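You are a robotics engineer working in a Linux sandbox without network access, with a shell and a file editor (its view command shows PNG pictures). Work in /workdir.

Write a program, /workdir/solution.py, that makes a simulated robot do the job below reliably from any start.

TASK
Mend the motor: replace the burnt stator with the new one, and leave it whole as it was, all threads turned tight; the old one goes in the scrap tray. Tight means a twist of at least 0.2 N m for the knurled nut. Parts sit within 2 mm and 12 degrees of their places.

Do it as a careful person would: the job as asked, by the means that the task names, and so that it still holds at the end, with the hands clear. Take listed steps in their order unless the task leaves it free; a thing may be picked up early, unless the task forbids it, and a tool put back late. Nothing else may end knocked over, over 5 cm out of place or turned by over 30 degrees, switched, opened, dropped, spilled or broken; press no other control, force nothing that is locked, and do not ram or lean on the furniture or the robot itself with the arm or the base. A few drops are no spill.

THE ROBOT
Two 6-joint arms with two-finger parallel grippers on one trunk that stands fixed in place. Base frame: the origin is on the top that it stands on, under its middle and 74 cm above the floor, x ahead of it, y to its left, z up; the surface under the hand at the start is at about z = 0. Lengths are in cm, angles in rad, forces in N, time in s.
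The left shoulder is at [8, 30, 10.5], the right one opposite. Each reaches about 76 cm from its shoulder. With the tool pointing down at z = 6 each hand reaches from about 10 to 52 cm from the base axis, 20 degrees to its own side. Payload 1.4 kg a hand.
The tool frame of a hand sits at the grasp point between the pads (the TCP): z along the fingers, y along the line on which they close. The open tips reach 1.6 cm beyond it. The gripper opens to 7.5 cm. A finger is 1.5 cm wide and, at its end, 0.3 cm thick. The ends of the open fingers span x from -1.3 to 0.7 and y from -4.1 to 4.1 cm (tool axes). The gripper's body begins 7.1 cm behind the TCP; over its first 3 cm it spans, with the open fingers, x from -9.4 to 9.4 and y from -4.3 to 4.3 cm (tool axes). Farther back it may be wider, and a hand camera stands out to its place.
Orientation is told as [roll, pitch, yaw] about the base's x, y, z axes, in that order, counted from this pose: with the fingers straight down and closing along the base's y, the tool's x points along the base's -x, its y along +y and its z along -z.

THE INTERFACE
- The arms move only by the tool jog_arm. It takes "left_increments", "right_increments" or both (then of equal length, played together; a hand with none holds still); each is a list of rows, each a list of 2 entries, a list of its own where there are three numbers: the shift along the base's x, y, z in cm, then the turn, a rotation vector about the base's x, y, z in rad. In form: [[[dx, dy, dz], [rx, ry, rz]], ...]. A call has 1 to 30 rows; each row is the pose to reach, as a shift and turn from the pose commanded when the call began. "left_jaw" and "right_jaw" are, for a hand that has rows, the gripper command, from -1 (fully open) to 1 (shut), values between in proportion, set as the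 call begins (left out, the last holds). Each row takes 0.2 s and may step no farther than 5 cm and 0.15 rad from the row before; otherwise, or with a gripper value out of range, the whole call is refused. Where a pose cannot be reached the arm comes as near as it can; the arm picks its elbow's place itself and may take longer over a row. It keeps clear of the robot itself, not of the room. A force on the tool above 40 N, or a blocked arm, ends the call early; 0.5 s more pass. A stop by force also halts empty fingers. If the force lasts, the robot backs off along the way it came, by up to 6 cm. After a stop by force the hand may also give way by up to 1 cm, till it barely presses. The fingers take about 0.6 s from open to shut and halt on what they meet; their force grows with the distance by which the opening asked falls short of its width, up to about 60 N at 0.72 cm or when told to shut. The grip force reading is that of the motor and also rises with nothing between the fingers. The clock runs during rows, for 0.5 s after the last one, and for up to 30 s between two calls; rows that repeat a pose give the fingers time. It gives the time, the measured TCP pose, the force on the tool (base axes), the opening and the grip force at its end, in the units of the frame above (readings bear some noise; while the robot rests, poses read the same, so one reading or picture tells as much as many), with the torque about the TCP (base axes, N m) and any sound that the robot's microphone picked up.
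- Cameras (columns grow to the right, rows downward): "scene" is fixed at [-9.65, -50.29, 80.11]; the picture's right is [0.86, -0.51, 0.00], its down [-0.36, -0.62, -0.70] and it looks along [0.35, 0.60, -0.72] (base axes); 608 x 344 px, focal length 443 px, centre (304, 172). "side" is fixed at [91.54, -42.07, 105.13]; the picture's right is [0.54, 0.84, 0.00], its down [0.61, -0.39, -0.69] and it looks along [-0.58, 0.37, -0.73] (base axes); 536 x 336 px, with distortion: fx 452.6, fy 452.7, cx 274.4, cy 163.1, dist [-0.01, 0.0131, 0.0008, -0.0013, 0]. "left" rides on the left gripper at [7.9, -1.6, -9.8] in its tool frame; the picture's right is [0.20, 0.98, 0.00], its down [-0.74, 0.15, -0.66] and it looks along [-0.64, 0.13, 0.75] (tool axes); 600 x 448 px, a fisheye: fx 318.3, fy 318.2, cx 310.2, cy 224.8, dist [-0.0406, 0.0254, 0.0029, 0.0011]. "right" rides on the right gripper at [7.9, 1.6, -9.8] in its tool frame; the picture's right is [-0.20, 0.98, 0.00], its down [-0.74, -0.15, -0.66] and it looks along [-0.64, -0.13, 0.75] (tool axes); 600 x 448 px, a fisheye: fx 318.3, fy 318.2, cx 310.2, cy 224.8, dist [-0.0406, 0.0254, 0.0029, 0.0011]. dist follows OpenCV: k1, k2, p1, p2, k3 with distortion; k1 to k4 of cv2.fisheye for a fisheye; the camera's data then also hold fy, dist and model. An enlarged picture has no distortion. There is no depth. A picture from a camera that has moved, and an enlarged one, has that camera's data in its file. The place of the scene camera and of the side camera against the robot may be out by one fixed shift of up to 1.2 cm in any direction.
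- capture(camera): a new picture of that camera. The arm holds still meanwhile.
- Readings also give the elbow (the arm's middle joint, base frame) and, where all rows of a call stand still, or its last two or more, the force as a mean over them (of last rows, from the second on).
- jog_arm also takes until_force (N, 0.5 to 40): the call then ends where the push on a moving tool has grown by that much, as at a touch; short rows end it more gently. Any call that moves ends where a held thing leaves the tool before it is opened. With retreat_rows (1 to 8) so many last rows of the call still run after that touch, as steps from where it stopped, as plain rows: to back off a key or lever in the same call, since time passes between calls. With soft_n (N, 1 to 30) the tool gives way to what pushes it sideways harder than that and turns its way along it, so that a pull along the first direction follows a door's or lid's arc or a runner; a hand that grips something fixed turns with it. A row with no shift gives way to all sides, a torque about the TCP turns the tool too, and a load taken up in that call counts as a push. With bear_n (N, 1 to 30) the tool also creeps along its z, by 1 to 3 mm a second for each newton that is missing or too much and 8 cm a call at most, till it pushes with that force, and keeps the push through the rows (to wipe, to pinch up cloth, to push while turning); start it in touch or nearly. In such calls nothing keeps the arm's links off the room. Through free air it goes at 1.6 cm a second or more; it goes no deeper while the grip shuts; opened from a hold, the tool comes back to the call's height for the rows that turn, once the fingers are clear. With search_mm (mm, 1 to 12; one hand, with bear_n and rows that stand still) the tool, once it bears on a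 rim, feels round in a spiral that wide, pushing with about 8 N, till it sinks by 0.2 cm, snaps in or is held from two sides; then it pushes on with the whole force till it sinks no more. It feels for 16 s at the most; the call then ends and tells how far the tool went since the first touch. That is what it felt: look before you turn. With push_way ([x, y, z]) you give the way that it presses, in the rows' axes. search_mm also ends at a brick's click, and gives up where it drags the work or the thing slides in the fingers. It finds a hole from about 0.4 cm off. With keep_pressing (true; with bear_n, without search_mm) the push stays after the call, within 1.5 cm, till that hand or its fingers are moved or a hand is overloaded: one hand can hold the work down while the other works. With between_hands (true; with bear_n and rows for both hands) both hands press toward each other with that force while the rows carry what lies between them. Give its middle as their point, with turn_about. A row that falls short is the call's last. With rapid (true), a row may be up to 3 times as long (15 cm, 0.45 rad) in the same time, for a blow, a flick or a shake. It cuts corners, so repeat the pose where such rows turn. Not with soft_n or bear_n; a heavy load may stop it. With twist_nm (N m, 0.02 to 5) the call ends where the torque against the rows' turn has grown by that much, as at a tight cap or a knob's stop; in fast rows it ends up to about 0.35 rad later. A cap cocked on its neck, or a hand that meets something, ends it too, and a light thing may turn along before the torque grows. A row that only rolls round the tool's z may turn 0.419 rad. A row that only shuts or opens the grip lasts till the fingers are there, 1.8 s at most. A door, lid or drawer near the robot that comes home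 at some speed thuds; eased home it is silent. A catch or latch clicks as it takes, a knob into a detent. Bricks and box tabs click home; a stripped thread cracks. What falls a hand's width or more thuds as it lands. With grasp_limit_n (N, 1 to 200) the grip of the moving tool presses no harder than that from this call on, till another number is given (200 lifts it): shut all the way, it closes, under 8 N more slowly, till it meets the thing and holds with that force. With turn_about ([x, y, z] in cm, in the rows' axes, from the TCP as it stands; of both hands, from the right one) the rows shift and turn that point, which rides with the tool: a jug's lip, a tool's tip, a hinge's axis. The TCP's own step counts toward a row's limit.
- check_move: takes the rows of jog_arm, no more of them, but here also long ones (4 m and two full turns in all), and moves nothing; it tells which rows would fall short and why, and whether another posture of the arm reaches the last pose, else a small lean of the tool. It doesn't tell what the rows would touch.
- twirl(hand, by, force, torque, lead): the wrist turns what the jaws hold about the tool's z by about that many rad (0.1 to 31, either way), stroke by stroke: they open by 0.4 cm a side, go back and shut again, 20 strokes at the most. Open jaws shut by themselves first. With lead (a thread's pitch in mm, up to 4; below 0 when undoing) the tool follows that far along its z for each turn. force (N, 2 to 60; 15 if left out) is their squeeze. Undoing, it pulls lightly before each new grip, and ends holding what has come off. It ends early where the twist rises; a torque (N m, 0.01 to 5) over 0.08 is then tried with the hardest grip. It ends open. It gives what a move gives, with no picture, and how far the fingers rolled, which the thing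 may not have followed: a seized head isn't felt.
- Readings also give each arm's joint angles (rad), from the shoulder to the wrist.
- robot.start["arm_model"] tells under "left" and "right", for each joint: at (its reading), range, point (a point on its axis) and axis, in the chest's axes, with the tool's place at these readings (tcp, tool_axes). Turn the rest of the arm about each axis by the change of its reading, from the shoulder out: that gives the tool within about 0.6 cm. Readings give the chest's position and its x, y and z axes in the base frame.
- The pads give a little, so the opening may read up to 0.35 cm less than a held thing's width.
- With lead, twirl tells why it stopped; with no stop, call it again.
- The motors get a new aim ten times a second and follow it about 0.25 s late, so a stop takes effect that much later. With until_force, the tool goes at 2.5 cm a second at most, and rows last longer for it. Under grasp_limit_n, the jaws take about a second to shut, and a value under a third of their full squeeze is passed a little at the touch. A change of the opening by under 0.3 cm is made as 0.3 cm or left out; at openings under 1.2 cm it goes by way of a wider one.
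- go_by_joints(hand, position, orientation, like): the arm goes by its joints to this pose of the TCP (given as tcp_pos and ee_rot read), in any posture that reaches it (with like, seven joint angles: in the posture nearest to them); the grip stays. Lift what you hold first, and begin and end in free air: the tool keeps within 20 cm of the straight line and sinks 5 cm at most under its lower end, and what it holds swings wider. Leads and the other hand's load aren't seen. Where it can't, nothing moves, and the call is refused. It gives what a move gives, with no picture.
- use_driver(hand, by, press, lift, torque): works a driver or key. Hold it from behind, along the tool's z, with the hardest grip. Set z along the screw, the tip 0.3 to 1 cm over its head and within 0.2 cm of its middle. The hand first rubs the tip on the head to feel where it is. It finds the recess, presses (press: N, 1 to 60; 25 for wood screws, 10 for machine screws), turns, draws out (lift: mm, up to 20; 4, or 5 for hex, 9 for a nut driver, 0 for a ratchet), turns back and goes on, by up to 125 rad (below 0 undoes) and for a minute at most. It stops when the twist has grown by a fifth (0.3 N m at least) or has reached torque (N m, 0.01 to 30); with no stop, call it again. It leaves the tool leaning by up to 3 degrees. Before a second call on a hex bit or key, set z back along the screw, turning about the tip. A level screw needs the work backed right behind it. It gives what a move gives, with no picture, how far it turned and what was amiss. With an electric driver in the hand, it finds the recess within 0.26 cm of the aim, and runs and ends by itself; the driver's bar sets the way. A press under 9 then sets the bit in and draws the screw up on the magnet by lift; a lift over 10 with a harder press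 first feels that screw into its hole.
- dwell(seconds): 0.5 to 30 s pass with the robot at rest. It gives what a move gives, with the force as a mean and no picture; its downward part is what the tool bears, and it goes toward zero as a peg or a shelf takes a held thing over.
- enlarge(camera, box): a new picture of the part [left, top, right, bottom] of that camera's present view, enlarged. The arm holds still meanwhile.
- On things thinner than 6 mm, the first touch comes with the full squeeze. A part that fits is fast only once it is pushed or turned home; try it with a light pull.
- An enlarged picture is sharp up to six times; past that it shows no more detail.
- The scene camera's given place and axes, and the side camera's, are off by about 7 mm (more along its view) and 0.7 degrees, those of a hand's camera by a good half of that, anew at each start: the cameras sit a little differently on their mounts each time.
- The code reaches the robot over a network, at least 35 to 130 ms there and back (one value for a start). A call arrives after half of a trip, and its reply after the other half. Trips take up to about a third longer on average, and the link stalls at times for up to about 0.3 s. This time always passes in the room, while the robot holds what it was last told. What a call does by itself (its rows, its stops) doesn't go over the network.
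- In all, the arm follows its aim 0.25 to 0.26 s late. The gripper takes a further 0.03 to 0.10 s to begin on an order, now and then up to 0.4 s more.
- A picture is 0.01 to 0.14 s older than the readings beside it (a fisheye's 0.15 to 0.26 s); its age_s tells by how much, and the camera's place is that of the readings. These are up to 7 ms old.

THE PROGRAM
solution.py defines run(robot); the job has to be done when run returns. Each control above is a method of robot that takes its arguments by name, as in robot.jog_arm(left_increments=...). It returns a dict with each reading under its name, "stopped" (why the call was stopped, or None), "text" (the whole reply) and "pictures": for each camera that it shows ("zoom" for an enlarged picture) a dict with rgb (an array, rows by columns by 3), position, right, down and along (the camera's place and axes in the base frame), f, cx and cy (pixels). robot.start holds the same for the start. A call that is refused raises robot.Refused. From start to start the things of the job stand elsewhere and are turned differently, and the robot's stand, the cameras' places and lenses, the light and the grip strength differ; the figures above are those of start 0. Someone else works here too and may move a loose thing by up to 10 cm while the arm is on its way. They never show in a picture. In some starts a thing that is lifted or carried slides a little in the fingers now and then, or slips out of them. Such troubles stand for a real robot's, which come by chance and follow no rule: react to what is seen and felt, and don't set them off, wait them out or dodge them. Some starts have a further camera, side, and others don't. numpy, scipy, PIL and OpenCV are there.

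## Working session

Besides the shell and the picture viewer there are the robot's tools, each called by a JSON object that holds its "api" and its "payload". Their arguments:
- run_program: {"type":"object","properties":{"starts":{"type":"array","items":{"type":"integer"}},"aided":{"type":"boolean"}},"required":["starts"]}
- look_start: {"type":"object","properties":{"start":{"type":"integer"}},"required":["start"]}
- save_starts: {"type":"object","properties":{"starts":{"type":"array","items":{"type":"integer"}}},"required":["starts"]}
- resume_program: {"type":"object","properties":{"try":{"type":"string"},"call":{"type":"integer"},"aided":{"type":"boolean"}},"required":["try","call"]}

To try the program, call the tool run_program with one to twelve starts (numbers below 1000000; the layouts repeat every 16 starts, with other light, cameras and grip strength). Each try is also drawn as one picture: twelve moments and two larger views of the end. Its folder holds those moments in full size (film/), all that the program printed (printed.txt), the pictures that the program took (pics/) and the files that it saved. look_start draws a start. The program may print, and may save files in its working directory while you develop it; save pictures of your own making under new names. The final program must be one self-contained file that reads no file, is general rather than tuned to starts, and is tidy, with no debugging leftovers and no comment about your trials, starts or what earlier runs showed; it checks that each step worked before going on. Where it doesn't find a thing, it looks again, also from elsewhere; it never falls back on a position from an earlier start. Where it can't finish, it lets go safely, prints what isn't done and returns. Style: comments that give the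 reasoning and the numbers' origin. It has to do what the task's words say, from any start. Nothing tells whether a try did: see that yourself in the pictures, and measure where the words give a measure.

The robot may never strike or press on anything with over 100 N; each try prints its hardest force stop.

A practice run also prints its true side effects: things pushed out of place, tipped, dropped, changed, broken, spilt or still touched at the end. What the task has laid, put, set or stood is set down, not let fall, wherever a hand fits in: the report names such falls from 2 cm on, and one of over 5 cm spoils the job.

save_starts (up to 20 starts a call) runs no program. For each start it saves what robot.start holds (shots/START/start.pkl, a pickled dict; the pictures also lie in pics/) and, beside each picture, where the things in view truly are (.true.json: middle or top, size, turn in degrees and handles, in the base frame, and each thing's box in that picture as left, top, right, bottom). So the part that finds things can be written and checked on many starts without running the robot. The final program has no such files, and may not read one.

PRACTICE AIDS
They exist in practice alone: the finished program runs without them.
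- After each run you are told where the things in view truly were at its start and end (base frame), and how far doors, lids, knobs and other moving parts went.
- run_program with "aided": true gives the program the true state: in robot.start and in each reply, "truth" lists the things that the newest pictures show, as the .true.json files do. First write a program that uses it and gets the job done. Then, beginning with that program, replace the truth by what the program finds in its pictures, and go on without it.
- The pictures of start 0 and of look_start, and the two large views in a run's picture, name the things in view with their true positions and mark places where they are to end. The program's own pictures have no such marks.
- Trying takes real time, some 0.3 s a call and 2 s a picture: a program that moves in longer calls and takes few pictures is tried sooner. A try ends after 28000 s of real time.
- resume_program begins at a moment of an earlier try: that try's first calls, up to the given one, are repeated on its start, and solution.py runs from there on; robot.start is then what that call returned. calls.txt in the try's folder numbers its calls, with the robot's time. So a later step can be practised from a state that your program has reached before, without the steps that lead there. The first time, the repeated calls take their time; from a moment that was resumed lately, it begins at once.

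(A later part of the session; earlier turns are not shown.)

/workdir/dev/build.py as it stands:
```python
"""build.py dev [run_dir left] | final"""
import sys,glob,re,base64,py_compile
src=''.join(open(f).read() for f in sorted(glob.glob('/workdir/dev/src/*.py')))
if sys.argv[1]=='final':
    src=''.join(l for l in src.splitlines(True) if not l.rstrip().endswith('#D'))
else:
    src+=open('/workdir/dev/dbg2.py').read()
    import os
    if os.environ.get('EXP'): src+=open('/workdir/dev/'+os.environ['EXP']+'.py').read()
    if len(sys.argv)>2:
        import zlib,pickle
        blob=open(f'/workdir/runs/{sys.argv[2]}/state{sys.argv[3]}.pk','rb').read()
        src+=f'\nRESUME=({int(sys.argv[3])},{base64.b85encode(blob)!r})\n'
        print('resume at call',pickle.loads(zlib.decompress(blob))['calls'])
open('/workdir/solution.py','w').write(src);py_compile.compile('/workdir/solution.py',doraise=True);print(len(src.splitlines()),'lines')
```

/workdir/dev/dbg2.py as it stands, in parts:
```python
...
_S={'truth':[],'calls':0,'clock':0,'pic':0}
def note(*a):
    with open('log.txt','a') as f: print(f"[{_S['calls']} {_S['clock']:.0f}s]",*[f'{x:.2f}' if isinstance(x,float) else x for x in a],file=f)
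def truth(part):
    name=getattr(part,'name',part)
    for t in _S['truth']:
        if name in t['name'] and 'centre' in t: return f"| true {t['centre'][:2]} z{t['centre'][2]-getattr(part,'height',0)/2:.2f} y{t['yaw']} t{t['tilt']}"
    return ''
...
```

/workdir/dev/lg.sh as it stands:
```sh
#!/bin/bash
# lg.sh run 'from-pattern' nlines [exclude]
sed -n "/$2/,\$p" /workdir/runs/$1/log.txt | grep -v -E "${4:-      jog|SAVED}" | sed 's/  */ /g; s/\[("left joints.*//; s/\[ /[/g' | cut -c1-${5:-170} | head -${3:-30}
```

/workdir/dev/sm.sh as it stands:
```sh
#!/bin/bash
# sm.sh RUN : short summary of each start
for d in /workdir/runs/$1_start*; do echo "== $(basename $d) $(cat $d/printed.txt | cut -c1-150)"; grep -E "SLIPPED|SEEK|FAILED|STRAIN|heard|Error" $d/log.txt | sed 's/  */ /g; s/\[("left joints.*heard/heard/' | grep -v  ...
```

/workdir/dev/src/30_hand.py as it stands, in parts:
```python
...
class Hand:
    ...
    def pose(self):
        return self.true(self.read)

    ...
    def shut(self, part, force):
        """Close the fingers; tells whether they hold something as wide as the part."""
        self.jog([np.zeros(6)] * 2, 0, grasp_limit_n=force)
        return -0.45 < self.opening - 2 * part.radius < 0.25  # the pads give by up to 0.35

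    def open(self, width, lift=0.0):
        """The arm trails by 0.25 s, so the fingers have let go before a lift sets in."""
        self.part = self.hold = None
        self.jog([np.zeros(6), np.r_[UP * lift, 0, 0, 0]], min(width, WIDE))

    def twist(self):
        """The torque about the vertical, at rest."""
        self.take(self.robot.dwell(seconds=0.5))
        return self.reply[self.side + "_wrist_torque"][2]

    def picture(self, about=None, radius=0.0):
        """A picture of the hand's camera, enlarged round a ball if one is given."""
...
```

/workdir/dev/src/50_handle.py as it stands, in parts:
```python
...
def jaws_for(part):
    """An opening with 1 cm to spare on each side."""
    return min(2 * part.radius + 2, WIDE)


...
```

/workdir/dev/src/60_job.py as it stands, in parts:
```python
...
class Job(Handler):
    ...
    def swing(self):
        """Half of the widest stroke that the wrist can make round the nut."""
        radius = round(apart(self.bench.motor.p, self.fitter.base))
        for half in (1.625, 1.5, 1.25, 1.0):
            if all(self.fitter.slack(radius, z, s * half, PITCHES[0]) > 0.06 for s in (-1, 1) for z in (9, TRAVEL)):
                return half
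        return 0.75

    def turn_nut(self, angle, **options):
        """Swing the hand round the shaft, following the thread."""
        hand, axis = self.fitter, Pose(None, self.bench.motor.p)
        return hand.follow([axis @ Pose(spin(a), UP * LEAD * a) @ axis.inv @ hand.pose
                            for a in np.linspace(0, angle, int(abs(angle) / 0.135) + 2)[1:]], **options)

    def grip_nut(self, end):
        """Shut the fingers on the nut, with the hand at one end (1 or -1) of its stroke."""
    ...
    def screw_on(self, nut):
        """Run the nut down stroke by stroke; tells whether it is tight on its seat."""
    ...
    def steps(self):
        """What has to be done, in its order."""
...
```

{"api": "run_program", "payload": {"starts": [247,248,249,250,251,252,253,254,255,256,257,258], "aided": true}}

```text
start 247: the program ran to its end; ended at 914 s after 800 calls; force stops 0; side effects: none; picture: runs/026_start247/film.png
truly, at the start (base frame, cm): new stator middle [28.0, -3.6, 1.1], turned 121.0 degrees; purple rotor bell middle [36.0, 8.0, 6.1], turned -90.0 degrees; red collar middle [36.0, 8.0, 8.7], turned -90.0 degrees; knurled nut middle [36.0, 8.0, 9.8], turned -90.0 degrees; burnt stator middle [36.0, 8.0, 5.4], turned -90.0 degrees; mend scrap top [37.9, -26.4, 0.4], turned -70.0 degrees; scrap tray middle [37.9, -26.4, 1.1], turned -70.0 degrees; leaflet middle [54.0, 21.8, 13.3], turned -89.0 degrees
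truly, at the end (base frame, cm): new stator middle [36.0, 8.0, 5.4], turned -91.0 degrees; brass spacer middle [36.0, 8.0, 7.0], turned -92.0 degrees; purple rotor bell middle [36.0, 8.0, 6.1], turned -89.0 degrees; red collar middle [36.0, 8.0, 8.7], turned -94.0 degrees; knurled nut middle [36.0, 8.0, 9.8], turned 71.0 degrees; burnt stator middle [38.1, -26.5, 1.5], turned 179.0 degrees; mend scrap top [37.9, -26.4, 0.4], turned -70.0 degrees; scrap tray middle [37.9, -26.4, 1.1], turned -70.0 degrees; leaflet middle [54.0, 21.8, 13.3], turned -89.0 degrees

start 248: the program ran to its end; ended at 946 s after 791 calls; force stops 0; side effects: none; picture: runs/026_start248/film.png
truly, at the start (base frame, cm): new stator middle [21.4, -9.5, 1.1], turned 140.0 degrees; purple rotor bell middle [26.0, 8.0, 6.1], turned -90.0 degrees; red collar middle [26.0, 8.0, 8.7], turned -90.0 degrees; knurled nut middle [26.0, 8.0, 9.8], turned -90.0 degrees; mend scrap top [37.5, -23.7, 0.4], turned -110.0 degrees; scrap tray middle [37.5, -23.7, 1.1], turned -110.0 degrees; leaflet middle [49.3, 13.6, 13.3], turned -97.0 degrees
truly, at the end (base frame, cm): new stator middle [26.0, 8.0, 5.4], turned -90.0 degrees; brass spacer middle [26.0, 8.0, 7.0], turned -91.0 degrees; purple rotor bell middle [26.0, 8.0, 6.1], turned -89.0 degrees; red collar middle [26.0, 8.0, 8.7], turned -94.0 degrees; knurled nut middle [26.0, 8.0, 9.8], turned 87.0 degrees; burnt stator middle [37.2, -23.8, 1.5], turned 151.0 degrees; mend scrap top [37.5, -23.7, 0.4], turned -110.0 degrees; scrap tray middle [37.5, -23.7, 1.1], turned -110.0 degrees; leaflet middle [49.3, 13.6, 13.3], turned -97.0 degrees

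start 249: the program ran to its end; ended at 889 s after 741 calls; force stops 0; side effects: none; picture: runs/026_start249/film.png
truly, at the start (base frame, cm): new stator middle [20.8, 5.6, 1.1], turned -82.0 degrees; brass spacer middle [31.0, 13.0, 7.0], turned -90.0 degrees; purple rotor bell middle [31.0, 13.0, 6.1], turned -90.0 degrees; red collar middle [31.0, 13.0, 8.7], turned -90.0 degrees; knurled nut middle [31.0, 13.0, 9.8], turned -90.0 degrees; burnt stator middle [31.0, 13.0, 5.4], turned -90.0 degrees; mend scrap top [30.6, -9.0, 0.4], turned -125.0 degrees; leaflet middle [55.6, 20.4, 13.3], turned -89.0 degrees; scrap tray middle [30.6, -9.0, 1.1], turned -125.0 degrees
truly, at the end (base frame, cm): new stator middle [31.0, 13.0, 5.4], turned -90.0 degrees; brass spacer middle [31.0, 13.0, 7.0], turned -91.0 degrees; purple rotor bell middle [31.0, 13.0, 6.1], turned -89.0 degrees; red collar middle [31.0, 13.0, 8.7], turned -94.0 degrees; knurled nut middle [31.0, 13.0, 9.8], turned 70.0 degrees; burnt stator middle [30.7, -9.0, 1.5], turned 180.0 degrees; mend scrap top [30.6, -9.0, 0.4], turned -125.0 degrees; scrap tray middle [30.6, -9.0, 1.1], turned -125.0 degrees; leaflet middle [55.6, 20.4, 13.3], turned -89.0 degrees

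start 250: the program ran to its end; ended at 960 s after 813 calls; force stops 0; side effects: none; picture: runs/026_start250/film.png
truly, at the start (base frame, cm): new stator middle [23.1, -1.2, 1.1], turned -91.0 degrees; brass spacer middle [26.0, 13.0, 7.0], turned -90.0 degrees; purple rotor bell middle [26.0, 13.0, 6.1], turned -90.0 degrees; red collar middle [26.0, 13.0, 8.7], turned -90.0 degrees; knurled nut middle [26.0, 13.0, 9.8], turned -90.0 degrees; burnt stator middle [26.0, 13.0, 5.4], turned -90.0 degrees; mend scrap top [31.6, -22.5, 0.4], turned -98.0 degrees; scrap tray middle [31.6, -22.5, 1.1], turned -98.0 degrees; leaflet middle [46.6, 26.0, 13.3], turned -85.0 degrees
truly, at the end (base frame, cm): new stator middle [26.0, 13.0, 5.4], turned -91.0 degrees; brass spacer middle [26.0, 13.0, 7.0], turned -93.0 degrees; purple rotor bell middle [26.0, 13.0, 6.1], turned -92.0 degrees; red collar middle [26.0, 13.0, 8.7], turned -98.0 degrees; knurled nut middle [26.0, 13.0, 9.8], turned -25.0 degrees; burnt stator middle [31.9, -22.9, 1.5], turned 151.0 degrees; mend scrap top [31.6, -22.5, 0.4], turned -98.0 degrees; scrap tray middle [31.6, -22.5, 1.1], turned -98.0 degrees; leaflet middle [46.6, 26.0, 13.3], turned -85.0 degrees

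start 251: the program ran to its end; ended at 953 s after 788 calls; force stops 0; side effects: none; picture: runs/026_start251/film.png
truly, at the start (base frame, cm): new stator middle [23.8, 9.5, 1.1], turned -47.0 degrees; brass spacer middle [36.0, 18.0, 7.0], turned -90.0 degrees; purple rotor bell middle [36.0, 18.0, 6.1], turned -90.0 degrees; red collar middle [36.0, 18.0, 8.7], turned -90.0 degrees; knurled nut middle [36.0, 18.0, 9.8], turned -90.0 degrees; burnt stator middle [36.0, 18.0, 5.4], turned -90.0 degrees; mend scrap top [42.7, -17.0, 0.4], turned -112.0 degrees; scrap tray middle [42.7, -17.0, 1.1], turned -112.0 degrees; leaflet middle [55.9, 36.4, 13.3], turned -84.0 degrees
truly, at the end (base frame, cm): new stator middle [36.0, 18.0, 5.4], turned -90.0 degrees; brass spacer middle [36.0, 18.0, 7.0], turned -92.0 degrees; purple rotor bell middle [36.0, 18.0, 6.1], turned -90.0 degrees; red collar middle [36.0, 18.0, 8.7], turned -97.0 degrees; knurled nut middle [36.0, 18.0, 9.8], turned 74.0 degrees; burnt stator middle [42.6, -16.9, 1.5], turned 180.0 degrees; mend scrap top [42.7, -17.0, 0.4], turned -112.0 degrees; leaflet middle [55.9, 36.4, 13.3], turned -84.0 degrees; scrap tray middle [42.7, -17.0, 1.1], turned -112.0 degrees

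start 252: the program ran to its end; ended at 909 s after 756 calls; force stops 0; side effects: none; picture: runs/026_start252/film.png
truly, at the start (base frame, cm): new stator middle [32.8, 3.9, 1.1], turned 61.0 degrees; brass spacer middle [38.2, 15.6, 7.0], turned -135.0 degrees; purple rotor bell middle [38.2, 15.6, 6.1], turned -135.0 degrees; red collar middle [38.2, 15.6, 8.7], turned -135.0 degrees; knurled nut middle [38.2, 15.6, 9.8], turned -135.0 degrees; burnt stator middle [38.2, 15.6, 5.4], turned -135.0 degrees; mend scrap top [21.4, -13.4, 0.4], turned -138.0 degrees; scrap tray middle [21.4, -13.4, 1.1], turned -138.0 degrees; leaflet middle [59.7, 5.0, 13.3], turned -131.0 degrees
truly, at the end (base frame, cm): new stator middle [38.2, 15.5, 5.4], turned -135.0 degrees; brass spacer middle [38.2, 15.5, 7.0], turned -136.0 degrees; purple rotor bell middle [38.1, 15.6, 6.1], turned -133.0 degrees; red collar middle [38.2, 15.6, 8.7], turned -139.0 degrees; knurled nut middle [38.2, 15.6, 9.8], turned 39.0 degrees; burnt stator middle [22.4, -13.5, 1.5], turned -150.0 degrees; mend scrap top [21.4, -13.4, 0.4], turned -138.0 degrees; scrap tray middle [21.4, -13.4, 1.1], turned -138.0 degrees

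start 253: the program ran to its end; ended at 902 s after 746 calls; force stops 0; side effects: none; picture: runs/026_start253/film.png
truly, at the start (base frame, cm): new stator middle [36.8, 8.7, 1.1], turned -120.0 degrees; brass spacer middle [36.0, 23.0, 7.0], turned -90.0 degrees; purple rotor bell middle [36.0, 23.0, 6.1], turned -90.0 degrees; red collar middle [36.0, 23.0, 8.7], turned -90.0 degrees; knurled nut middle [36.0, 23.0, 9.8], turned -90.0 degrees; burnt stator middle [36.0, 23.0, 5.4], turned -90.0 degrees; mend scrap top [23.2, -7.2, 0.4], turned -92.0 degrees; leaflet middle [55.1, 32.4, 13.3], turned -89.0 degrees; scrap tray middle [23.2, -7.2, 1.1], turned -92.0 degrees
truly, at the end (base frame, cm): new stator middle [36.0, 23.0, 5.4], turned -90.0 degrees; brass spacer middle [36.0, 23.0, 7.0], turned -92.0 degrees; purple rotor bell middle [36.0, 23.0, 6.1], turned -89.0 degrees; red collar middle [36.0, 23.0, 8.7], turned -94.0 degrees; knurled nut middle [36.0, 23.0, 9.8], turned 85.0 degrees; burnt stator middle [23.3, -7.2, 1.5], turned -179.0 degrees; mend scrap top [23.2, -7.2, 0.4], turned -92.0 degrees; leaflet middle [55.1, 32.4, 13.3], turned -89.0 degrees; scrap tray middle [23.2, -7.2, 1.1], turned -92.0 degrees

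start 254: the program ran to its end; ended at 917 s after 762 calls; force stops 0; side effects: none; picture: runs/026_start254/film.png
truly, at the start (base frame, cm): new stator middle [38.3, -8.6, 1.1], turned -130.0 degrees; purple rotor bell middle [31.0, 8.0, 6.1], turned -90.0 degrees; knurled nut middle [31.0, 8.0, 9.8], turned -90.0 degrees; mend scrap top [19.0, -12.2, 0.4], turned -101.0 degrees; leaflet middle [49.8, 18.1, 13.3], turned -88.0 degrees; scrap tray middle [19.0, -12.2, 1.1], turned -101.0 degrees
truly, at the end (base frame, cm): new stator middle [31.0, 8.0, 5.4], turned -90.0 degrees; brass spacer middle [31.0, 8.0, 7.0], turned -93.0 degrees; purple rotor bell middle [31.0, 8.0, 6.1], turned -91.0 degrees; red collar middle [31.0, 8.0, 8.7], turned -96.0 degrees; knurled nut middle [31.0, 8.0, 9.8], turned 50.0 degrees; burnt stator middle [19.3, -12.2, 1.5], turned -179.0 degrees; mend scrap top [19.0, -12.2, 0.4], turned -101.0 degrees; scrap tray middle [19.0, -12.2, 1.1], turned -101.0 degrees; leaflet middle [49.8, 18.1, 13.3], turned -88.0 degrees

start 255: the program ran to its end; ended at 870 s after 708 calls; force stops 0; side effects: none; picture: runs/026_start255/film.png
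truly, at the start (base frame, cm): new stator middle [24.8, 21.0, 1.1], turned -124.0 degrees; brass spacer middle [36.0, 18.0, 7.0], turned -90.0 degrees; purple rotor bell middle [36.0, 18.0, 6.1], turned -90.0 degrees; red collar middle [36.0, 18.0, 8.7], turned -90.0 degrees; knurled nut middle [36.0, 18.0, 9.8], turned -90.0 degrees; burnt stator middle [36.0, 18.0, 5.4], turned -90.0 degrees; mend scrap top [38.2, -17.5, 0.4], turned -80.0 degrees; scrap tray middle [38.2, -17.5, 1.1], turned -80.0 degrees; leaflet middle [55.9, 21.9, 13.3], turned -101.0 degrees
truly, at the end (base frame, cm): new stator middle [36.0, 18.0, 5.4], turned -91.0 degrees; brass spacer middle [36.0, 18.0, 7.0], turned -91.0 degrees; purple rotor bell middle [36.0, 18.0, 6.1], turned -88.0 degrees; red collar middle [36.0, 18.0, 8.7], turned -94.0 degrees; knurled nut middle [36.0, 18.0, 9.8], turned 80.0 degrees; burnt stator middle [38.3, -17.5, 1.5], turned -149.0 degrees; mend scrap top [38.2, -17.5, 0.4], turned -80.0 degrees; scrap tray middle [38.2, -17.5, 1.1], turned -80.0 degrees; leaflet middle [55.9, 21.9, 13.3], turned -101.0 degrees

start 256: the program ran to its end; ended at 1003 s after 796 calls; force stops 0; side effects: none; picture: runs/026_start256/film.png
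truly, at the start (base frame, cm): new stator middle [37.6, -2.0, 1.1], turned -40.0 degrees; brass spacer middle [31.0, 13.0, 7.0], turned -90.0 degrees; purple rotor bell middle [31.0, 13.0, 6.1], turned -90.0 degrees; red collar middle [31.0, 13.0, 8.7], turned -90.0 degrees; knurled nut middle [31.0, 13.0, 9.8], turned -90.0 degrees; burnt stator middle [31.0, 13.0, 5.4], turned -90.0 degrees; mend scrap top [20.3, -16.9, 0.4], turned -101.0 degrees; leaflet middle [54.0, 15.5, 13.3], turned -86.0 degrees; scrap tray middle [20.3, -16.9, 1.1], turned -101.0 degrees
truly, at the end (base frame, cm): new stator middle [31.0, 13.0, 5.4], turned -90.0 degrees; brass spacer middle [31.0, 13.0, 7.0], turned -91.0 degrees; purple rotor bell middle [31.0, 13.0, 6.1], turned -90.0 degrees; red collar middle [31.0, 13.0, 8.7], turned -96.0 degrees; knurled nut middle [31.0, 13.0, 9.8], turned 38.0 degrees; burnt stator middle [20.2, -17.4, 1.5], turned -179.0 degrees; mend scrap top [20.3, -16.9, 0.4], turned -101.0 degrees; scrap tray middle [20.3, -16.9, 1.1], turned -101.0 degrees; leaflet middle [54.0, 15.5, 13.3], turned -86.0 degrees

start 257: the program ran to its end; ended at 974 s after 761 calls; force stops 0; side effects: none; picture: runs/026_start257/film.png
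truly, at the start (base frame, cm): new stator middle [35.5, 25.0, 1.1], turned -179.0 degrees; brass spacer middle [31.0, 13.0, 7.0], turned -90.0 degrees; purple rotor bell middle [31.0, 13.0, 6.1], turned -90.0 degrees; red collar middle [31.0, 13.0, 8.7], turned -90.0 degrees; knurled nut middle [31.0, 13.0, 9.8], turned -90.0 degrees; burnt stator middle [31.0, 13.0, 5.4], turned -90.0 degrees; mend scrap top [27.8, -15.6, 0.4], turned 2.0 degrees; scrap tray middle [27.8, -15.6, 1.1], turned 2.0 degrees; leaflet middle [56.0, 10.4, 13.3], turned -91.0 degrees
truly, at the end (base frame, cm): new stator middle [31.0, 13.0, 5.4], turned -90.0 degrees; brass spacer middle [31.0, 13.0, 7.0], turned -91.0 degrees; purple rotor bell middle [31.0, 13.0, 6.1], turned -89.0 degrees; red collar middle [31.0, 13.0, 8.7], turned -94.0 degrees; knurled nut middle [31.0, 13.0, 9.8], turned 68.0 degrees; burnt stator middle [28.5, -16.1, 1.5], turned -119.0 degrees; mend scrap top [27.8, -15.6, 0.4], turned 2.0 degrees; scrap tray middle [27.8, -15.6, 1.1], turned 2.0 degrees

start 258: the program ran to its end; ended at 906 s after 748 calls; force stops 0; side effects: none; picture: runs/026_start258/film.png
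truly, at the start (base frame, cm): new stator middle [37.8, 5.7, 1.1], turned -178.0 degrees; brass spacer middle [36.0, 18.0, 7.0], turned -90.0 degrees; purple rotor bell middle [36.0, 18.0, 6.1], turned -90.0 degrees; red collar middle [36.0, 18.0, 8.7], turned -90.0 degrees; knurled nut middle [36.0, 18.0, 9.8], turned -90.0 degrees; burnt stator middle [36.0, 18.0, 5.4], turned -90.0 degrees; mend scrap top [35.7, -16.4, 0.4], turned -79.0 degrees; leaflet middle [57.1, 33.0, 13.3], turned -93.0 degrees; scrap tray middle [35.7, -16.4, 1.1], turned -79.0 degrees
truly, at the end (base frame, cm): new stator middle [36.0, 18.0, 5.4], turned -91.0 degrees; brass spacer middle [36.0, 18.0, 7.0], turned -91.0 degrees; purple rotor bell middle [36.0, 18.0, 6.1], turned -89.0 degrees; red collar middle [36.0, 18.0, 8.7], turned 145.0 degrees; knurled nut middle [36.0, 18.0, 9.8], turned 60.0 degrees; burnt stator middle [35.8, -16.4, 1.5], turned -151.0 degrees; mend scrap top [35.7, -16.4, 0.4], turned -79.0 degrees; scrap tray middle [35.7, -16.4, 1.1], turned -79.0 degrees; leaflet middle [57.1, 33.0, 13.3], turned -93.0 degrees
```

```bash
cd /workdir/dev; ./sm.sh 026
```

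```text
== 026_start247 
[420 513s] SEEK spacer [25.48 16.14 0.03]
[768 874s] STRAIN [0.0, 0.15, 0.3, 0.22]
[789 896s] STRAIN [0.0, 0.15, 0.3, 0.42, 0.39, 0.48]
== 026_start248 
[571 657s] SEEK bell [26.59 8.57 4.05]
[780 928s] STRAIN [0.0, 0.19, 0.31, 0.34, 0.4, 0.48]
== 026_start249 
[731 869s] STRAIN [0.0, 0.13, 0.28, 0.35, 0.39, 0.4, 0.53]
== 026_start250 
[803 945s] STRAIN [0.0, 0.2, 0.3, 0.29, 0.27, 0.3, 0.21, 0.21, 0.19, 0.26, 0.31, 0.33, 0.38, 0.41]
== 026_start251 
[748 904s] STRAIN [0.0, 0.19, 0.28, 0.31]
[777 935s] STRAIN [0.0, 0.19, 0.15, 0.15, 0.23, 0.31, 0.36, 0.38, 0.43, 0.43, 0.46]
== 026_start252 
[746 888s] STRAIN [0.0, 0.2, 0.3, 0.34, 0.38, 0.45, 0.46]
== 026_start253 
[300 426s] SEEK burnt stator [21.94 5.95 0.46]
[343 471s] SEEK new stator [37.08 9.55 -0.47]
[736 882s] STRAIN [0.0, 0.17, 0.28, 0.34, 0.32, 0.37, 0.44, 0.46]
== 026_start254 
[752 900s] STRAIN [0.0, 0.19, 0.31, 0.29, 0.4, 0.42, 0.42, 0.47]
== 026_start255 
[698 853s] STRAIN [0.0, 0.18, 0.24, 0.34, 0.37, 0.35, 0.43, 0.47]
== 026_start256 
[786 982s] STRAIN [0.0, 0.18, 0.32, 0.32, 0.38, 0.44, 0.39, 0.47]
== 026_start257 
[342 480s] SLIPPED burnt stator slipped out of the fingers
[343 482s] SEEK burnt stator [26.58 -7.07 4.56]
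[734 934s] STRAIN [0.0, 0.17, 0.27, 0.37, 0.38]
[751 954s] STRAIN [0.0, 0.14, 0.38, 0.41, 0.47]
== 026_start258 
[738 890s] STRAIN [0.0, 0.22, 0.27, 0.36, 0.35, 0.28, 0.29, 0.22, 0.16, 0.18, 0.25, 0.37, 0.44, 0.46]
```

```bash
cd /workdir/dev; ./lg.sh 026_start250 'TWIST False 0 0.1' 60 "SAVED|sight" 170 | tail -36 | sed 's/jog l 1 \[[^]]*\] tips//; s/lag \[[^]]*\]//'
```

```text
[768 911s] jog l 25 [-0.15 -0.27 0. ] tips [26.02 12.03 9.46] yaw 50  F [1.0, -2.6, 0.7] T [0.0, 0.02, -0.01] o 4.83 
[770 911s] look nut 0.88 [25.93 12.22 9.28] [-0. 0.15] | true [26.0, 13.0] z9.25 y97.0 t0
[771 912s]  [26.01 12.36 9.66] yaw 52  F [2.7, -1.4, 1.3] T [-0.03, 0.0, -0.02] o 4.83 
[772 913s]  [25.97 12.37 9.65] yaw 52  F [-0.4, 0.0, -0.1] T [-0.03, -0.02, -0.01] o 4.83 
[773 914s]  [25.75 12.44 9.48] yaw 52  F [1.3, 0.0, 1.4] T [-0.01, 0.02, 0.0] o 4.83 
[774 914s]  [25.82 12.33 9.48] yaw 51  F [0.9, -0.6, 0.9] T [0.02, 0.05, 0.02] o 4.83 
[775 916s] jog l 2 [0. 0. 0.] tips [25.89 12.23 9.46] yaw 51  F [2.0, -0.5, 1.1] T [-0.02, 0.14, -0.01] o 2.65 
[776 921s] jog l 25 [0.37 0.5 -0.06] tips [25.79 12.08 9.43] yaw -60  F [0.3, -0.3, 0.2] T [0.06, -0.04, -0.01] o 2.65 stopped in row 16 (left hand): th
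[777 922s] jog l 2 [0. 0. 0.] tips [25.79 12.09 9.43] yaw -60  F [0.6, -0.4, -0.4] T [0.05, -0.01, -0.1] o 2.65 
[778 922s]  [25.76 12.06 9.42] yaw -60  F [-0.1, -0.2, -0.6] T [0.05, -0.16, 0.2] o 2.65 
[780 924s]  [25.76 12.05 9.42] yaw -62  F [-2.7, -0.8, -0.9] T [0.18, -0.23, 0.33] o 2.65 
[782 926s]  [25.75 12.03 9.42] yaw -64  F [-1.0, -0.7, -1.1] T [0.12, -0.26, 0.32] o 2.65 
[784 928s]  [25.76 11.99 9.44] yaw -66  F [-0.7, 0.2, -0.2] T [0.11, -0.19, 0.34] o 2.65 
[786 930s]  [25.75 11.96 9.45] yaw -69  F [0.1, 0.1, -0.1] T [0.04, -0.21, 0.34] o 2.65 
[788 932s]  [25.74 11.95 9.43] yaw -71  F [-1.5, 2.5, -1.0] T [-0.08, -0.13, 0.26] o 2.62 
[790 933s]  [25.76 11.91 9.44] yaw -74  F [-1.3, 1.4, 0.1] T [-0.08, 0.06, 0.26] o 2.60 
[792 935s]  [25.78 11.9 9.43] yaw -76  F [-1.0, 0.5, 0.4] T [0.03, -0.08, 0.29] o 2.60 
[794 937s]  [25.76 11.87 9.44] yaw -78  F [0.0, 0.6, 0.4] T [0.02, -0.04, 0.34] o 2.60 
[796 939s]  [25.76 11.86 9.44] yaw -80  F [-1.9, -0.2, 0.5] T [0.06, -0.1, 0.4] o 2.58 
[798 940s]  [25.75 11.82 9.45] yaw -82  F [-3.1, 0.5, 0.5] T [0.02, -0.27, 0.4] o 2.58 
[800 942s]  [25.73 11.8 9.46] yaw -84  F [0.4, -0.9, 0.3] T [-0.04, 0.0, 0.45] o 2.58 
[802 944s]  [25.72 11.81 9.46] yaw -86  F [0.5, -1.6, 1.2] T [0.09, -0.01, 0.53] o 2.58 
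[803 945s] STRAIN [0.0, 0.2, 0.3, 0.29, 0.27, 0.3, 0.21, 0.21, 0.19, 0.26, 0.31, 0.33, 0.38, 0.41]
[803 945s] TWIST True 0.41 0.08
[804 946s] jog l 2 [0. 0. 0.] tips [25.79 11.96 9.44] yaw -89  F [-0.3, 0.5, -0.3] T [-0.08, -0.03, 0.03] o 4.78 
[806 946s] look nut 0.91 [25.97 12.28 9.21] [51.39 0.27] | true [26.0, 13.0] z9.15 y-25.0 t0
[806 946s] SEATED? nut [0.08 0.01 0.01] 0.00
[806 946s] STEP see that the burnt stator is still in the tray
[806 946s] tray 0 None | true [31.6, -22.5] z1.10 y-98.0 t0
[807 948s] jog l 3 [0. -0. 3.03] tips [25.75 12.44 12.12] yaw -89  F [-0.4, 2.2, -2.7] T [-0.06, -0.02, 0.05] o 4.78 
[808 953s] jog l 21 [-2.7 31.32 3.3 ] tips [23.07 43.95 15.55] yaw 39  F [0.3, -0.3, -0.2] T [-0.03, -0.06, -0.04] o 4.78 
[809 956s] jog r 13 [2.84 23.78 -0.01] tips [26.31 -21.7 15.81] yaw 22  F [-1.7, 0.0, -1.9] T [0.01, 0.0, -0.03] o 7.50 
[810 956s] tray 0.93252534 [31. -23.8 0. ] | true [31.6, -22.5] z1.10 y-98.0 t0
[811 956s] look burnt stator 0.89 [31.27 -24.21 0.2 ] [60.39 0.92] | true [31.9, -22.9] z0.40 y151.0 t0
[812 957s] jog r 2 [0. 0. 0.] tips [26.32 -21.7 15.81] yaw 22  F [-0.1, -0.1, -1.6] T [0.02, -0.02, 0.0] o 7.50 
[813 960s] jog r 12 [-2.68 -23.8 -0.41] tips [22.86 -44.05 15.63] yaw -39  F [-1.2, 0.6, 0.0] T [-0.02, -0.04, 0.06] o 7.50 
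```

```bash
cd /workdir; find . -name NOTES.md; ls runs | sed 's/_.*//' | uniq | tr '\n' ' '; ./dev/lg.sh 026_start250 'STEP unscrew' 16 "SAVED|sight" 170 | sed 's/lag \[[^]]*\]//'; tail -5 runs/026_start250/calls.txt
```

```text
./NOTES.md
002 003 004 005 006 007 008 009 010 011 012 013 014 015 016 017 018 019 020 021 022 023 024 025 026 [25 31s] STEP unscrew the nut
[26 37s] jog r 20 [5.53 -32.03 0.34] tips [22.54 -44.19 15.32] yaw -39  F [-0.7, 1.1, -2.1] T [-0.03, 0.02, 0.02] o 7.50 
[27 43s] jog l 28 [3.67 -31.69 -3.02] tips [26.11 12.49 12.48] yaw -134  F [-0.8, 1.3, 0.1] T [0.0, -0.01, 0.03] o 4.80 
[29 43s] look nut 0.91 [25.89 12.29 9.13] [-179.99 0.53] | true [26.0, 13.0] z9.15 y-90.0 t0
[30 45s] jog l 2 [-0.71 -0.51 -2.76] tips [25.79 12.4 9.65] yaw -135  F [0.4, -0.7, 1.2] T [0.07, -0.01, 0.02] o 4.80 
[31 45s] jog l 1 [0.09 -0.12 -0.27] tips [25.88 12.31 9.31] yaw -135  F [0.2, -0.1, 1.1] T [0.07, 0.01, -0.01] o 4.80 
[32 47s] jog l 2 [0. 0. 0.] tips [25.76 12.33 9.28] yaw -135  F [0.9, 1.4, 1.2] T [-0.06, 0.05, -0.05] o 2.65 
[33 52s] jog l 25 [-0.12 -0.5 0.06] tips [26.06 12.48 9.3 ] yaw 51  F [0.7, 1.0, 1.0] T [0.11, 0.07, -0.1] o 2.65 
[34 54s] jog l 2 [0. 0. 0.] tips [25.9 12.26 9.33] yaw 51  F [0.4, -0.3, 0.7] T [0.06, -0.01, -0.03] o 4.85 
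[35 59s] jog l 24 [0.37 0.42 0. ] tips [26.19 12.06 9.06] yaw -134  F [0.1, -0.3, 0.0] T [-0.01, -0.02, 0.05] o 4.85 
[37 59s] look nut 0.91 [25.93 12.28 9.24] [-179.99 0.4 ] | true [26.0, 13.0] z9.25 y96.0 t0
[38 60s] jog l 1 [-0.48 0.32 0.44] tips [25.8 12.41 9.52] yaw -135  F [2.2, -2.7, 1.5] T [0.01, -0.03, 0.07] o 4.85 
[39 61s] jog l 1 [0.09 -0.13 -0.04] tips [25.74 12.25 9.5 ] yaw -135  F [-0.8, -0.1, -0.6] T [0.02, -0.04, 0.03] o 4.85 
[40 62s] jog l 1 [0.15 0.01 -0.01] tips [25.74 12.27 9.5 ] yaw -135  F [-2.2, 1.3, -1.9] T [0.0, -0.01, -0.05] o 4.85 
[41 62s] jog l 1 [0.14 -0.01 -0.01] tips [25.76 12.31 9.51] yaw -135  F [-0.8, 1.8, -1.8] T [-0.1, 0.03, -0.01] o 4.85 
[42 64s] jog l 2 [0. 0. 0.] tips [25.78 12.39 9.47] yaw -135  F [-2.5, 3.3, 0.0] T [-0.14, -0.22, -0.02] o 2.62 
809 955.8 s jog_arm
810 955.8 s capture
811 956.1 s enlarge
812 957.2 s jog_arm
813 960.2 s jog_arm
```

```bash
cd /workdir/dev; cat > nutz.py <<'E'
import re,sys,glob,numpy as np
for d in sorted(sum((glob.glob(f'/workdir/runs/{r}_start*') for r in sys.argv[1:]),[])):
    L=open(d+'/log.txt').read()
    out=[]
    for name,txt,sg in(('off',L[L.index('STEP unscrew'):L.index('STEP take off the collar')],1),('on',L[L.rindex('START NUT'):],-1)):
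        r=[(float(m[0].split()[2]),float(m[1])+0.65,float(m[2])) for m in re.findall(r'look nut \S+ \[([^]]*)\].*z(\S+) y(\S+) t',txt)]
        r=np.array([x for x in r if x[1]>9])
        a=r[:,2].copy()
        for i in range(1,len(a)): a[i]=a[i-1]+sg*((sg*(r[i,2]-r[i-1,2])+30)%360-30)
        a-=a[0] if sg>0 else a[-1]
        z0=r[:,1]-a*0.125/360
        out.append(f"{name}: y{r[0 if sg>0 else -1,2]:5.0f} centre {z0.max()-0.05:.3f}..{z0.min()+0.05:.3f} seen {np.median(r[:,0]-a*0.125/360):.3f} range {abs(a).max():.0f}")
    print(d[-12:],' | '.join(out))
E
python3 nutz.py 025 026
```

```text
025_start216 off: y  -90 centre 9.834..9.841 seen 9.194 range 2043 | on: y   80 centre 9.826..9.842 seen 9.230 range 1880
025_start225 off: y  -90 centre 9.834..9.850 seen 9.223 range 2061 | on: y   83 centre 9.830..9.845 seen 9.218 range 1893
025_start237 off: y  -90 centre 9.834..9.843 seen 9.229 range 2037 | on: y   74 centre 9.840..9.847 seen 9.216 range 1881
025_start238 off: y  -90 centre 9.833..9.840 seen 9.221 range 2046 | on: y   89 centre 9.840..9.847 seen 9.237 range 1881
025_start239 off: y  -90 centre 9.833..9.838 seen 9.214 range 2050 | on: y   77 centre 9.826..9.843 seen 9.223 range 1878
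025_start240 off: y  -90 centre 9.828..9.835 seen 9.235 range 2041 | on: y   75 centre 9.841..9.848 seen 9.250 range 1875
025_start241 off: y  -90 centre 9.834..9.836 seen 9.205 range 2056 | on: y   78 centre 9.831..9.846 seen 9.213 range 1890
025_start242 off: y  -90 centre 9.806..9.850 seen 9.213 range 1999 | on: y  -13 centre 9.832..9.850 seen 9.238 range 1922
025_start243 off: y  -90 centre 9.833..9.839 seen 9.220 range 2049 | on: y   70 centre 9.824..9.841 seen 9.234 range 1885
025_start244 off: y  -90 centre 9.828..9.835 seen 9.219 range 2038 | on: y   69 centre 9.840..9.848 seen 9.244 range 1878
025_start245 off: y  -90 centre 9.829..9.835 seen 9.211 range 2038 | on: y   73 centre 9.825..9.842 seen 9.217 range 1881
025_start246 off: y  -90 centre 9.834..9.840 seen 9.214 range 2046 | on: y   76 centre 9.825..9.841 seen 9.227 range 1880
026_start247 off: y  -90 centre 9.834..9.837 seen 9.215 range 2053 | on: y   71 centre 9.831..9.847 seen 9.231 range 1892
026_start248 off: y  -90 centre 9.835..9.843 seen 9.209 range 2037 | on: y   87 centre 9.841..9.848 seen 9.249 range 1876
026_start249 off: y  -90 centre 9.828..9.835 seen 9.200 range 2040 | on: y   70 centre 9.827..9.843 seen 9.230 range 1876
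026_start250 off: y  -90 centre 9.833..9.840 seen 9.205 range 2044 | on: y  -25 centre 9.829..9.843 seen 9.235 range 1974
026_start251 off: y  -90 centre 9.834..9.850 seen 9.223 range 2061 | on: y   74 centre 9.831..9.848 seen 9.248 range 1892
026_start252 off: y -135 centre 9.832..9.840 seen 9.192 range 2045 | on: y   39 centre 9.826..9.842 seen 9.214 range 1880
026_start253 off: y  -90 centre 9.833..9.840 seen 9.221 range 2045 | on: y   85 centre 9.826..9.843 seen 9.228 range 1877
026_start254 off: y  -90 centre 9.829..9.836 seen 9.205 range 2036 | on: y   50 centre 9.820..9.836 seen 9.201 range 1895
026_start255 off: y  -90 centre 9.834..9.840 seen 9.228 range 2044 | on: y   80 centre 9.827..9.844 seen 9.225 range 1877
026_start256 off: y  -90 centre 9.830..9.837 seen 9.231 range 2039 | on: y   38 centre 9.838..9.845 seen 9.236 range 1906
026_start257 off: y  -90 centre 9.835..9.837 seen 9.233 range 2054 | on: y   68 centre 9.832..9.849 seen 9.220 range 1889
026_start258 off: y  -90 centre 9.834..9.850 seen 9.221 range 2062 | on: y   60 centre 9.827..9.843 seen 9.220 range 1902
```

```bash
cd /workdir/dev; cat > exp_twist.py <<'E'

def dev_steps(job,steps):
    def profile(tag,sign,n,end):
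        hand=job.fitter
        job.grip_nut(end);hand.shut(job.nut,60);tw=[];y0=truth(job.nut)
        for _ in range(n):
            job.turn_nut(0.04*sign);tw.append(hand.twist())
        hand.picture()
        note('PROFILE',tag,' '.join(f'{t:.2f}' for t in tw),y0[-12:],truth(job.nut)[-12:]);hand.open(jaws_for(job.nut))
    def stroke(k):
        job.grip_nut(-1);job.turn_nut(k*job.swing());job.fitter.open(jaws_for(job.nut))
    def go():
        profile('undo as found',1,12,-0.5)
        stroke(2)
        profile('free, tightening way',-1,10,0.5)
        profile('free, undoing way',1,8,-0.5)
        for k in range(2):
            job.screw_on(job.nut)
            profile('undo after mine',1,12,-0.5)
            stroke(1.3-0.6*k)
    return steps[:1]+[('twist',go)]
E
EXP=exp_twist python3 build.py dev
```

```text
1966 lines
```

{"api": "run_program", "payload": {"starts": [250,258,243,244], "aided": true}}

```text
start 250: the program ran to its end; ended at 373 s after 361 calls; force stops 0; side effects: none; picture: runs/027_start250/film.png
truly, at the start (base frame, cm): new stator middle [23.1, -1.2, 1.1], turned -91.0 degrees; brass spacer middle [26.0, 13.0, 7.0], turned -90.0 degrees; purple rotor bell middle [26.0, 13.0, 6.1], turned -90.0 degrees; red collar middle [26.0, 13.0, 8.7], turned -90.0 degrees; knurled nut middle [26.0, 13.0, 9.8], turned -90.0 degrees; burnt stator middle [26.0, 13.0, 5.4], turned -90.0 degrees; mend scrap top [31.6, -22.5, 0.4], turned -98.0 degrees; scrap tray middle [31.6, -22.5, 1.1], turned -98.0 degrees; leaflet middle [46.6, 26.0, 13.3], turned -85.0 degrees
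truly, at the end (base frame, cm): new stator middle [23.1, -1.2, 1.1], turned -91.0 degrees; brass spacer middle [26.0, 13.0, 7.0], turned -101.0 degrees; purple rotor bell middle [26.0, 13.0, 6.2], turned -105.0 degrees; red collar middle [26.0, 13.0, 8.8], turned -109.0 degrees; knurled nut middle [26.0, 13.0, 9.9], turned -39.0 degrees; burnt stator middle [26.0, 13.0, 5.4], turned -92.0 degrees; mend scrap top [31.6, -22.5, 0.4], turned -98.0 degrees; scrap tray middle [31.6, -22.5, 1.1], turned -98.0 degrees; leaflet middle [46.6, 26.0, 13.3], turned -85.0 degrees

start 258: the program ran to its end; ended at 371 s after 353 calls; force stops 0; side effects: none; picture: runs/027_start258/film.png
truly, at the start (base frame, cm): new stator middle [37.8, 5.7, 1.1], turned -178.0 degrees; brass spacer middle [36.0, 18.0, 7.0], turned -90.0 degrees; purple rotor bell middle [36.0, 18.0, 6.1], turned -90.0 degrees; red collar middle [36.0, 18.0, 8.7], turned -90.0 degrees; knurled nut middle [36.0, 18.0, 9.8], turned -90.0 degrees; burnt stator middle [36.0, 18.0, 5.4], turned -90.0 degrees; mend scrap top [35.7, -16.4, 0.4], turned -79.0 degrees; leaflet middle [57.1, 33.0, 13.3], turned -93.0 degrees; scrap tray middle [35.7, -16.4, 1.1], turned -79.0 degrees
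truly, at the end (base frame, cm): new stator middle [37.8, 5.7, 1.1], turned -178.0 degrees; brass spacer middle [36.0, 18.0, 7.0], turned -96.0 degrees; purple rotor bell middle [36.0, 18.0, 6.2], turned -99.0 degrees; red collar middle [36.0, 18.0, 8.7], turned -102.0 degrees; knurled nut middle [36.0, 18.0, 9.8], turned -49.0 degrees; burnt stator middle [36.0, 18.0, 5.4], turned -91.0 degrees; mend scrap top [35.7, -16.4, 0.4], turned -79.0 degrees; scrap tray middle [35.7, -16.4, 1.1], turned -79.0 degrees; leaflet middle [57.1, 33.0, 13.3], turned -93.0 degrees

start 243: the program ran to its end; ended at 393 s after 361 calls; force stops 0; side effects: none; picture: runs/027_start243/film.png
truly, at the start (base frame, cm): new stator middle [44.8, 28.4, 1.1], turned -99.0 degrees; brass spacer middle [36.0, 18.0, 7.0], turned -90.0 degrees; purple rotor bell middle [36.0, 18.0, 6.1], turned -90.0 degrees; red collar middle [36.0, 18.0, 8.7], turned -90.0 degrees; knurled nut middle [36.0, 18.0, 9.8], turned -90.0 degrees; burnt stator middle [36.0, 18.0, 5.4], turned -90.0 degrees; mend scrap top [28.9, -17.6, 0.4], turned -77.0 degrees; scrap tray middle [28.9, -17.6, 1.1], turned -77.0 degrees; leaflet middle [61.2, 24.4, 13.3], turned -90.0 degrees
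truly, at the end (base frame, cm): new stator middle [44.8, 28.4, 1.1], turned -99.0 degrees; brass spacer middle [36.0, 18.0, 7.0], turned -99.0 degrees; purple rotor bell middle [36.0, 18.0, 6.2], turned -103.0 degrees; red collar middle [36.0, 18.0, 8.7], turned -107.0 degrees; knurled nut middle [36.0, 18.0, 9.8], turned -53.0 degrees; burnt stator middle [36.0, 18.0, 5.4], turned -92.0 degrees; mend scrap top [28.9, -17.6, 0.4], turned -77.0 degrees; scrap tray middle [28.9, -17.6, 1.1], turned -77.0 degrees; leaflet middle [61.2, 24.4, 13.3], turned -90.0 degrees

start 244: the program ran to its end; ended at 339 s after 326 calls; force stops 0; side effects: none; picture: runs/027_start244/film.png
truly, at the start (base frame, cm): new stator middle [38.2, -4.9, 1.1], turned 112.0 degrees; brass spacer middle [31.0, 13.0, 7.0], turned -90.0 degrees; purple rotor bell middle [31.0, 13.0, 6.1], turned -90.0 degrees; red collar middle [31.0, 13.0, 8.7], turned -90.0 degrees; knurled nut middle [31.0, 13.0, 9.8], turned -90.0 degrees; burnt stator middle [31.0, 13.0, 5.4], turned -90.0 degrees; mend scrap top [21.8, -10.7, 0.4], turned -73.0 degrees; leaflet middle [54.8, 9.5, 13.3], turned -85.0 degrees; scrap tray middle [21.8, -10.7, 1.1], turned -73.0 degrees
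truly, at the end (base frame, cm): new stator middle [38.2, -4.9, 1.1], turned 112.0 degrees; brass spacer middle [31.0, 13.0, 7.0], turned -94.0 degrees; purple rotor bell middle [31.0, 13.0, 6.2], turned -97.0 degrees; red collar middle [31.0, 13.0, 8.8], turned -99.0 degrees; knurled nut middle [31.0, 13.0, 9.9], turned -1.0 degrees; burnt stator middle [31.0, 13.0, 5.4], turned -91.0 degrees; mend scrap top [21.8, -10.7, 0.4], turned -73.0 degrees; scrap tray middle [21.8, -10.7, 1.1], turned -73.0 degrees
```

```bash
cd /workdir/runs; for d in 027*; do echo $d; cat $d/printed.txt; grep -h -E "PROFILE|STRAIN|heard" $d/log.txt | cut -c1-200; done
```

```text
027_start243
[62 75s] PROFILE undo as found -0.15 -0.16 -0.19 -0.11 -0.21 -0.22 -0.20 -0.18 -0.18 -0.19 -0.20 -0.14 15 y-90.0 t0 15 y-71.0 t0
[101 117s] PROFILE free, tightening way 0.11 0.07 0.10 0.06 0.08 0.09 0.11 0.08 0.09 0.08 25 y115.0 t0 .25 y93.0 t0
[127 142s] PROFILE free, undoing way -0.07 -0.10 -0.03 -0.06 -0.05 -0.08 -0.07 -0.09 .25 y93.0 t0 25 y110.0 t0
[172 197s] STRAIN [0.0, 0.19, 0.24, 0.25, 0.22, 0.29, 0.28, 0.25, 0.24, 0.33, 0.35, 0.35, 0.32, 0.37]
[201 224s] STRAIN [0.0, 0.18, 0.32, 0.3, 0.43, 0.4, 0.4, 0.45, 0.44, 0.5]
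[235 256s] PROFILE undo after mine -0.21 -0.27 -0.27 -0.31 -0.33 -0.34 -0.36 -0.38 -0.34 -0.30 -0.29 -0.28 5 y-128.0 t0 5 y-107.0 t0
[281 309s] STRAIN [0.0, 0.13, 0.24, 0.21, 0.27, 0.27, 0.29, 0.29, 0.29, 0.34, 0.32, 0.34, 0.36, 0.34]
[314 343s] STRAIN [0.0, 0.17, 0.33, 0.33, 0.36, 0.41, 0.38, 0.37, 0.41, 0.45, 0.41, 0.44, 0.51]
[350 377s] PROFILE undo after mine -0.18 -0.30 -0.34 -0.36 -0.33 -0.35 -0.32 -0.37 -0.32 -0.30 -0.31 -0.32 5 y-129.0 t0 5 y-109.0 t0
027_start244
[62 74s] PROFILE undo as found -0.19 -0.20 -0.23 -0.22 -0.17 -0.18 -0.17 -0.21 -0.16 -0.16 -0.15 -0.12 15 y-90.0 t0 15 y-64.0 t0
[98 111s] PROFILE free, tightening way 0.10 0.08 0.07 0.03 0.05 0.05 0.07 0.04 0.05 0.07 25 y121.0 t0 .25 y99.0 t0
[125 135s] PROFILE free, undoing way -0.05 -0.06 -0.07 -0.06 -0.08 -0.08 -0.09 -0.13 .25 y99.0 t0 25 y117.0 t0
[169 186s] STRAIN [0.0, 0.15, 0.22, 0.34, 0.27, 0.27, 0.25, 0.21, 0.19, 0.24, 0.3, 0.33, 0.33, 0.37]
[206 220s] STRAIN [0.0, 0.14, 0.33, 0.37, 0.36, 0.36, 0.35, 0.41, 0.31, 0.28, 0.27, 0.29, 0.27, 0.15]
[239 249s] PROFILE undo after mine -0.15 -0.28 -0.31 -0.24 -0.28 -0.27 -0.25 -0.20 -0.22 -0.13 -0.19 -0.25 5 y-124.0 t0 5 y-115.0 t0
[277 291s] STRAIN [0.0, 0.18, 0.26, 0.32, 0.33, 0.32, 0.36, 0.37, 0.44, 0.49]
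[314 322s] PROFILE undo after mine -0.25 -0.37 -0.37 -0.28 -0.23 -0.24 -0.24 -0.21 -0.19 -0.12 -0.15 -0.11 15 y-90.0 t0 15 y-65.0 t0
027_start250
[60 70s] PROFILE undo as found -0.17 -0.22 -0.20 -0.24 -0.18 -0.16 -0.20 -0.20 -0.18 -0.19 -0.15 -0.13 15 y-90.0 t0 15 y-64.0 t0
[96 108s] PROFILE free, tightening way 0.04 0.03 0.04 0.06 0.06 0.08 0.05 0.03 0.08 0.07 25 y121.0 t0 .25 y99.0 t0
[120 129s] PROFILE free, undoing way -0.06 -0.07 -0.08 -0.08 -0.08 -0.05 -0.07 -0.08 .25 y99.0 t0 25 y116.0 t0
[162 178s] STRAIN [0.0, 0.18, 0.23, 0.27, 0.2, 0.22, 0.32, 0.25, 0.24, 0.2, 0.24, 0.3, 0.32, 0.31]
[197 210s] STRAIN [0.0, 0.12, 0.28, 0.31, 0.33, 0.34, 0.4, 0.39, 0.43, 0.43, 0.41, 0.39, 0.4, 0.41]
[234 242s] PROFILE undo after mine -0.20 -0.35 -0.37 -0.35 -0.31 -0.35 -0.34 -0.32 -0.28 -0.25 -0.25 -0.25 5 y-126.0 t0 5 y-112.0 t0
[276 289s] STRAIN [0.0, 0.17, 0.21, 0.24, 0.23, 0.22, 0.2, 0.13, 0.23, 0.27, 0.28, 0.29, 0.31, 0.25]
[313 324s] STRAIN [0.0, 0.15, 0.3, 0.27, 0.31, 0.31, 0.29, 0.33, 0.41, 0.41, 0.39, 0.39, 0.41, 0.43]
[350 357s] PROFILE undo after mine -0.21 -0.33 -0.37 -0.33 -0.35 -0.31 -0.32 -0.34 -0.30 -0.24 -0.28 -0.23 5 y-122.0 t0 15 y-98.0 t0
027_start258
[62 75s] PROFILE undo as found -0.16 -0.21 -0.22 -0.20 -0.19 -0.17 -0.14 -0.14 -0.20 -0.16 -0.16 -0.15 15 y-90.0 t0 15 y-67.0 t0
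[98 112s] PROFILE free, tightening way 0.04 0.04 0.07 0.05 0.03 0.12 0.00 0.06 0.05 0.05 25 y104.0 t0 .25 y82.0 t0
[125 137s] PROFILE free, undoing way -0.02 -0.05 -0.06 -0.07 -0.07 -0.09 -0.04 -0.07 .25 y82.0 t0 25 y101.0 t0
[169 188s] STRAIN [0.0, 0.17, 0.26, 0.24, 0.26, 0.21, 0.28, 0.3, 0.2, 0.19, 0.23, 0.31, 0.28, 0.28]
[196 213s] STRAIN [0.0, 0.22, 0.36, 0.37, 0.36, 0.41, 0.4, 0.45, 0.45, 0.51]
[232 245s] PROFILE undo after mine -0.19 -0.32 -0.37 -0.34 -0.35 -0.33 -0.36 -0.28 -0.34 -0.29 -0.28 -0.26 5 y-128.0 t0 5 y-103.0 t0
[277 294s] STRAIN [0.0, 0.15, 0.2, 0.21, 0.25, 0.25, 0.3, 0.27, 0.32, 0.31, 0.34, 0.37, 0.33, 0.36]
[304 321s] STRAIN [0.0, 0.14, 0.34, 0.36, 0.38, 0.44, 0.4, 0.44, 0.43, 0.48]
[341 354s] PROFILE undo after mine -0.23 -0.37 -0.37 -0.37 -0.37 -0.35 -0.30 -0.30 -0.29 -0.26 -0.25 -0.30 5 y-129.0 t0 5 y-104.0 t0
```

```bash
cd /workdir/dev; cat > exp_twist2.py <<'E'

_old=dev_steps
def yaws():
    return ' '.join(f"{t['name'].split()[-1][:4]}{t['yaw']:.0f}" for t in _S['truth'] if t['name'].split()[-1] in('nut','collar','bell') and 'yaw' in t)
def profile(job,tag,sign,n,end,every=4):
    hand=job.fitter
    job.grip_nut(end);hand.shut(job.nut,60);note('PROFILE',tag,yaws())
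    for k in range(n//every):
        tw=[]
        for _ in range(every):
            job.turn_nut(0.04*sign);tw.append(hand.twist())
        r=hand.reply;hand.picture()
        note('PROFILE  ',' '.join(f'{t:5.2f}' for t in tw),f'hand{np.degrees(hand.pose.yaw):.0f}',yaws(),r['left_force'],r['left_wrist_torque'][:2],hand.opening)
    hand.open(jaws_for(job.nut))
def dev_steps(job,steps):
    _old(job,steps)
    def go():
        profile(job,'undo',1,24,-0.5)
        profile(job,'tighten',-1,48,1)
        profile(job,'tighten',-1,32,1)
        profile(job,'undo',1,40,-1)
    return [('twist',go)]
E
EXP=exp_twist2 python3 build.py dev 026_start248 1
```

```text
resume at call 783
1969 lines
```

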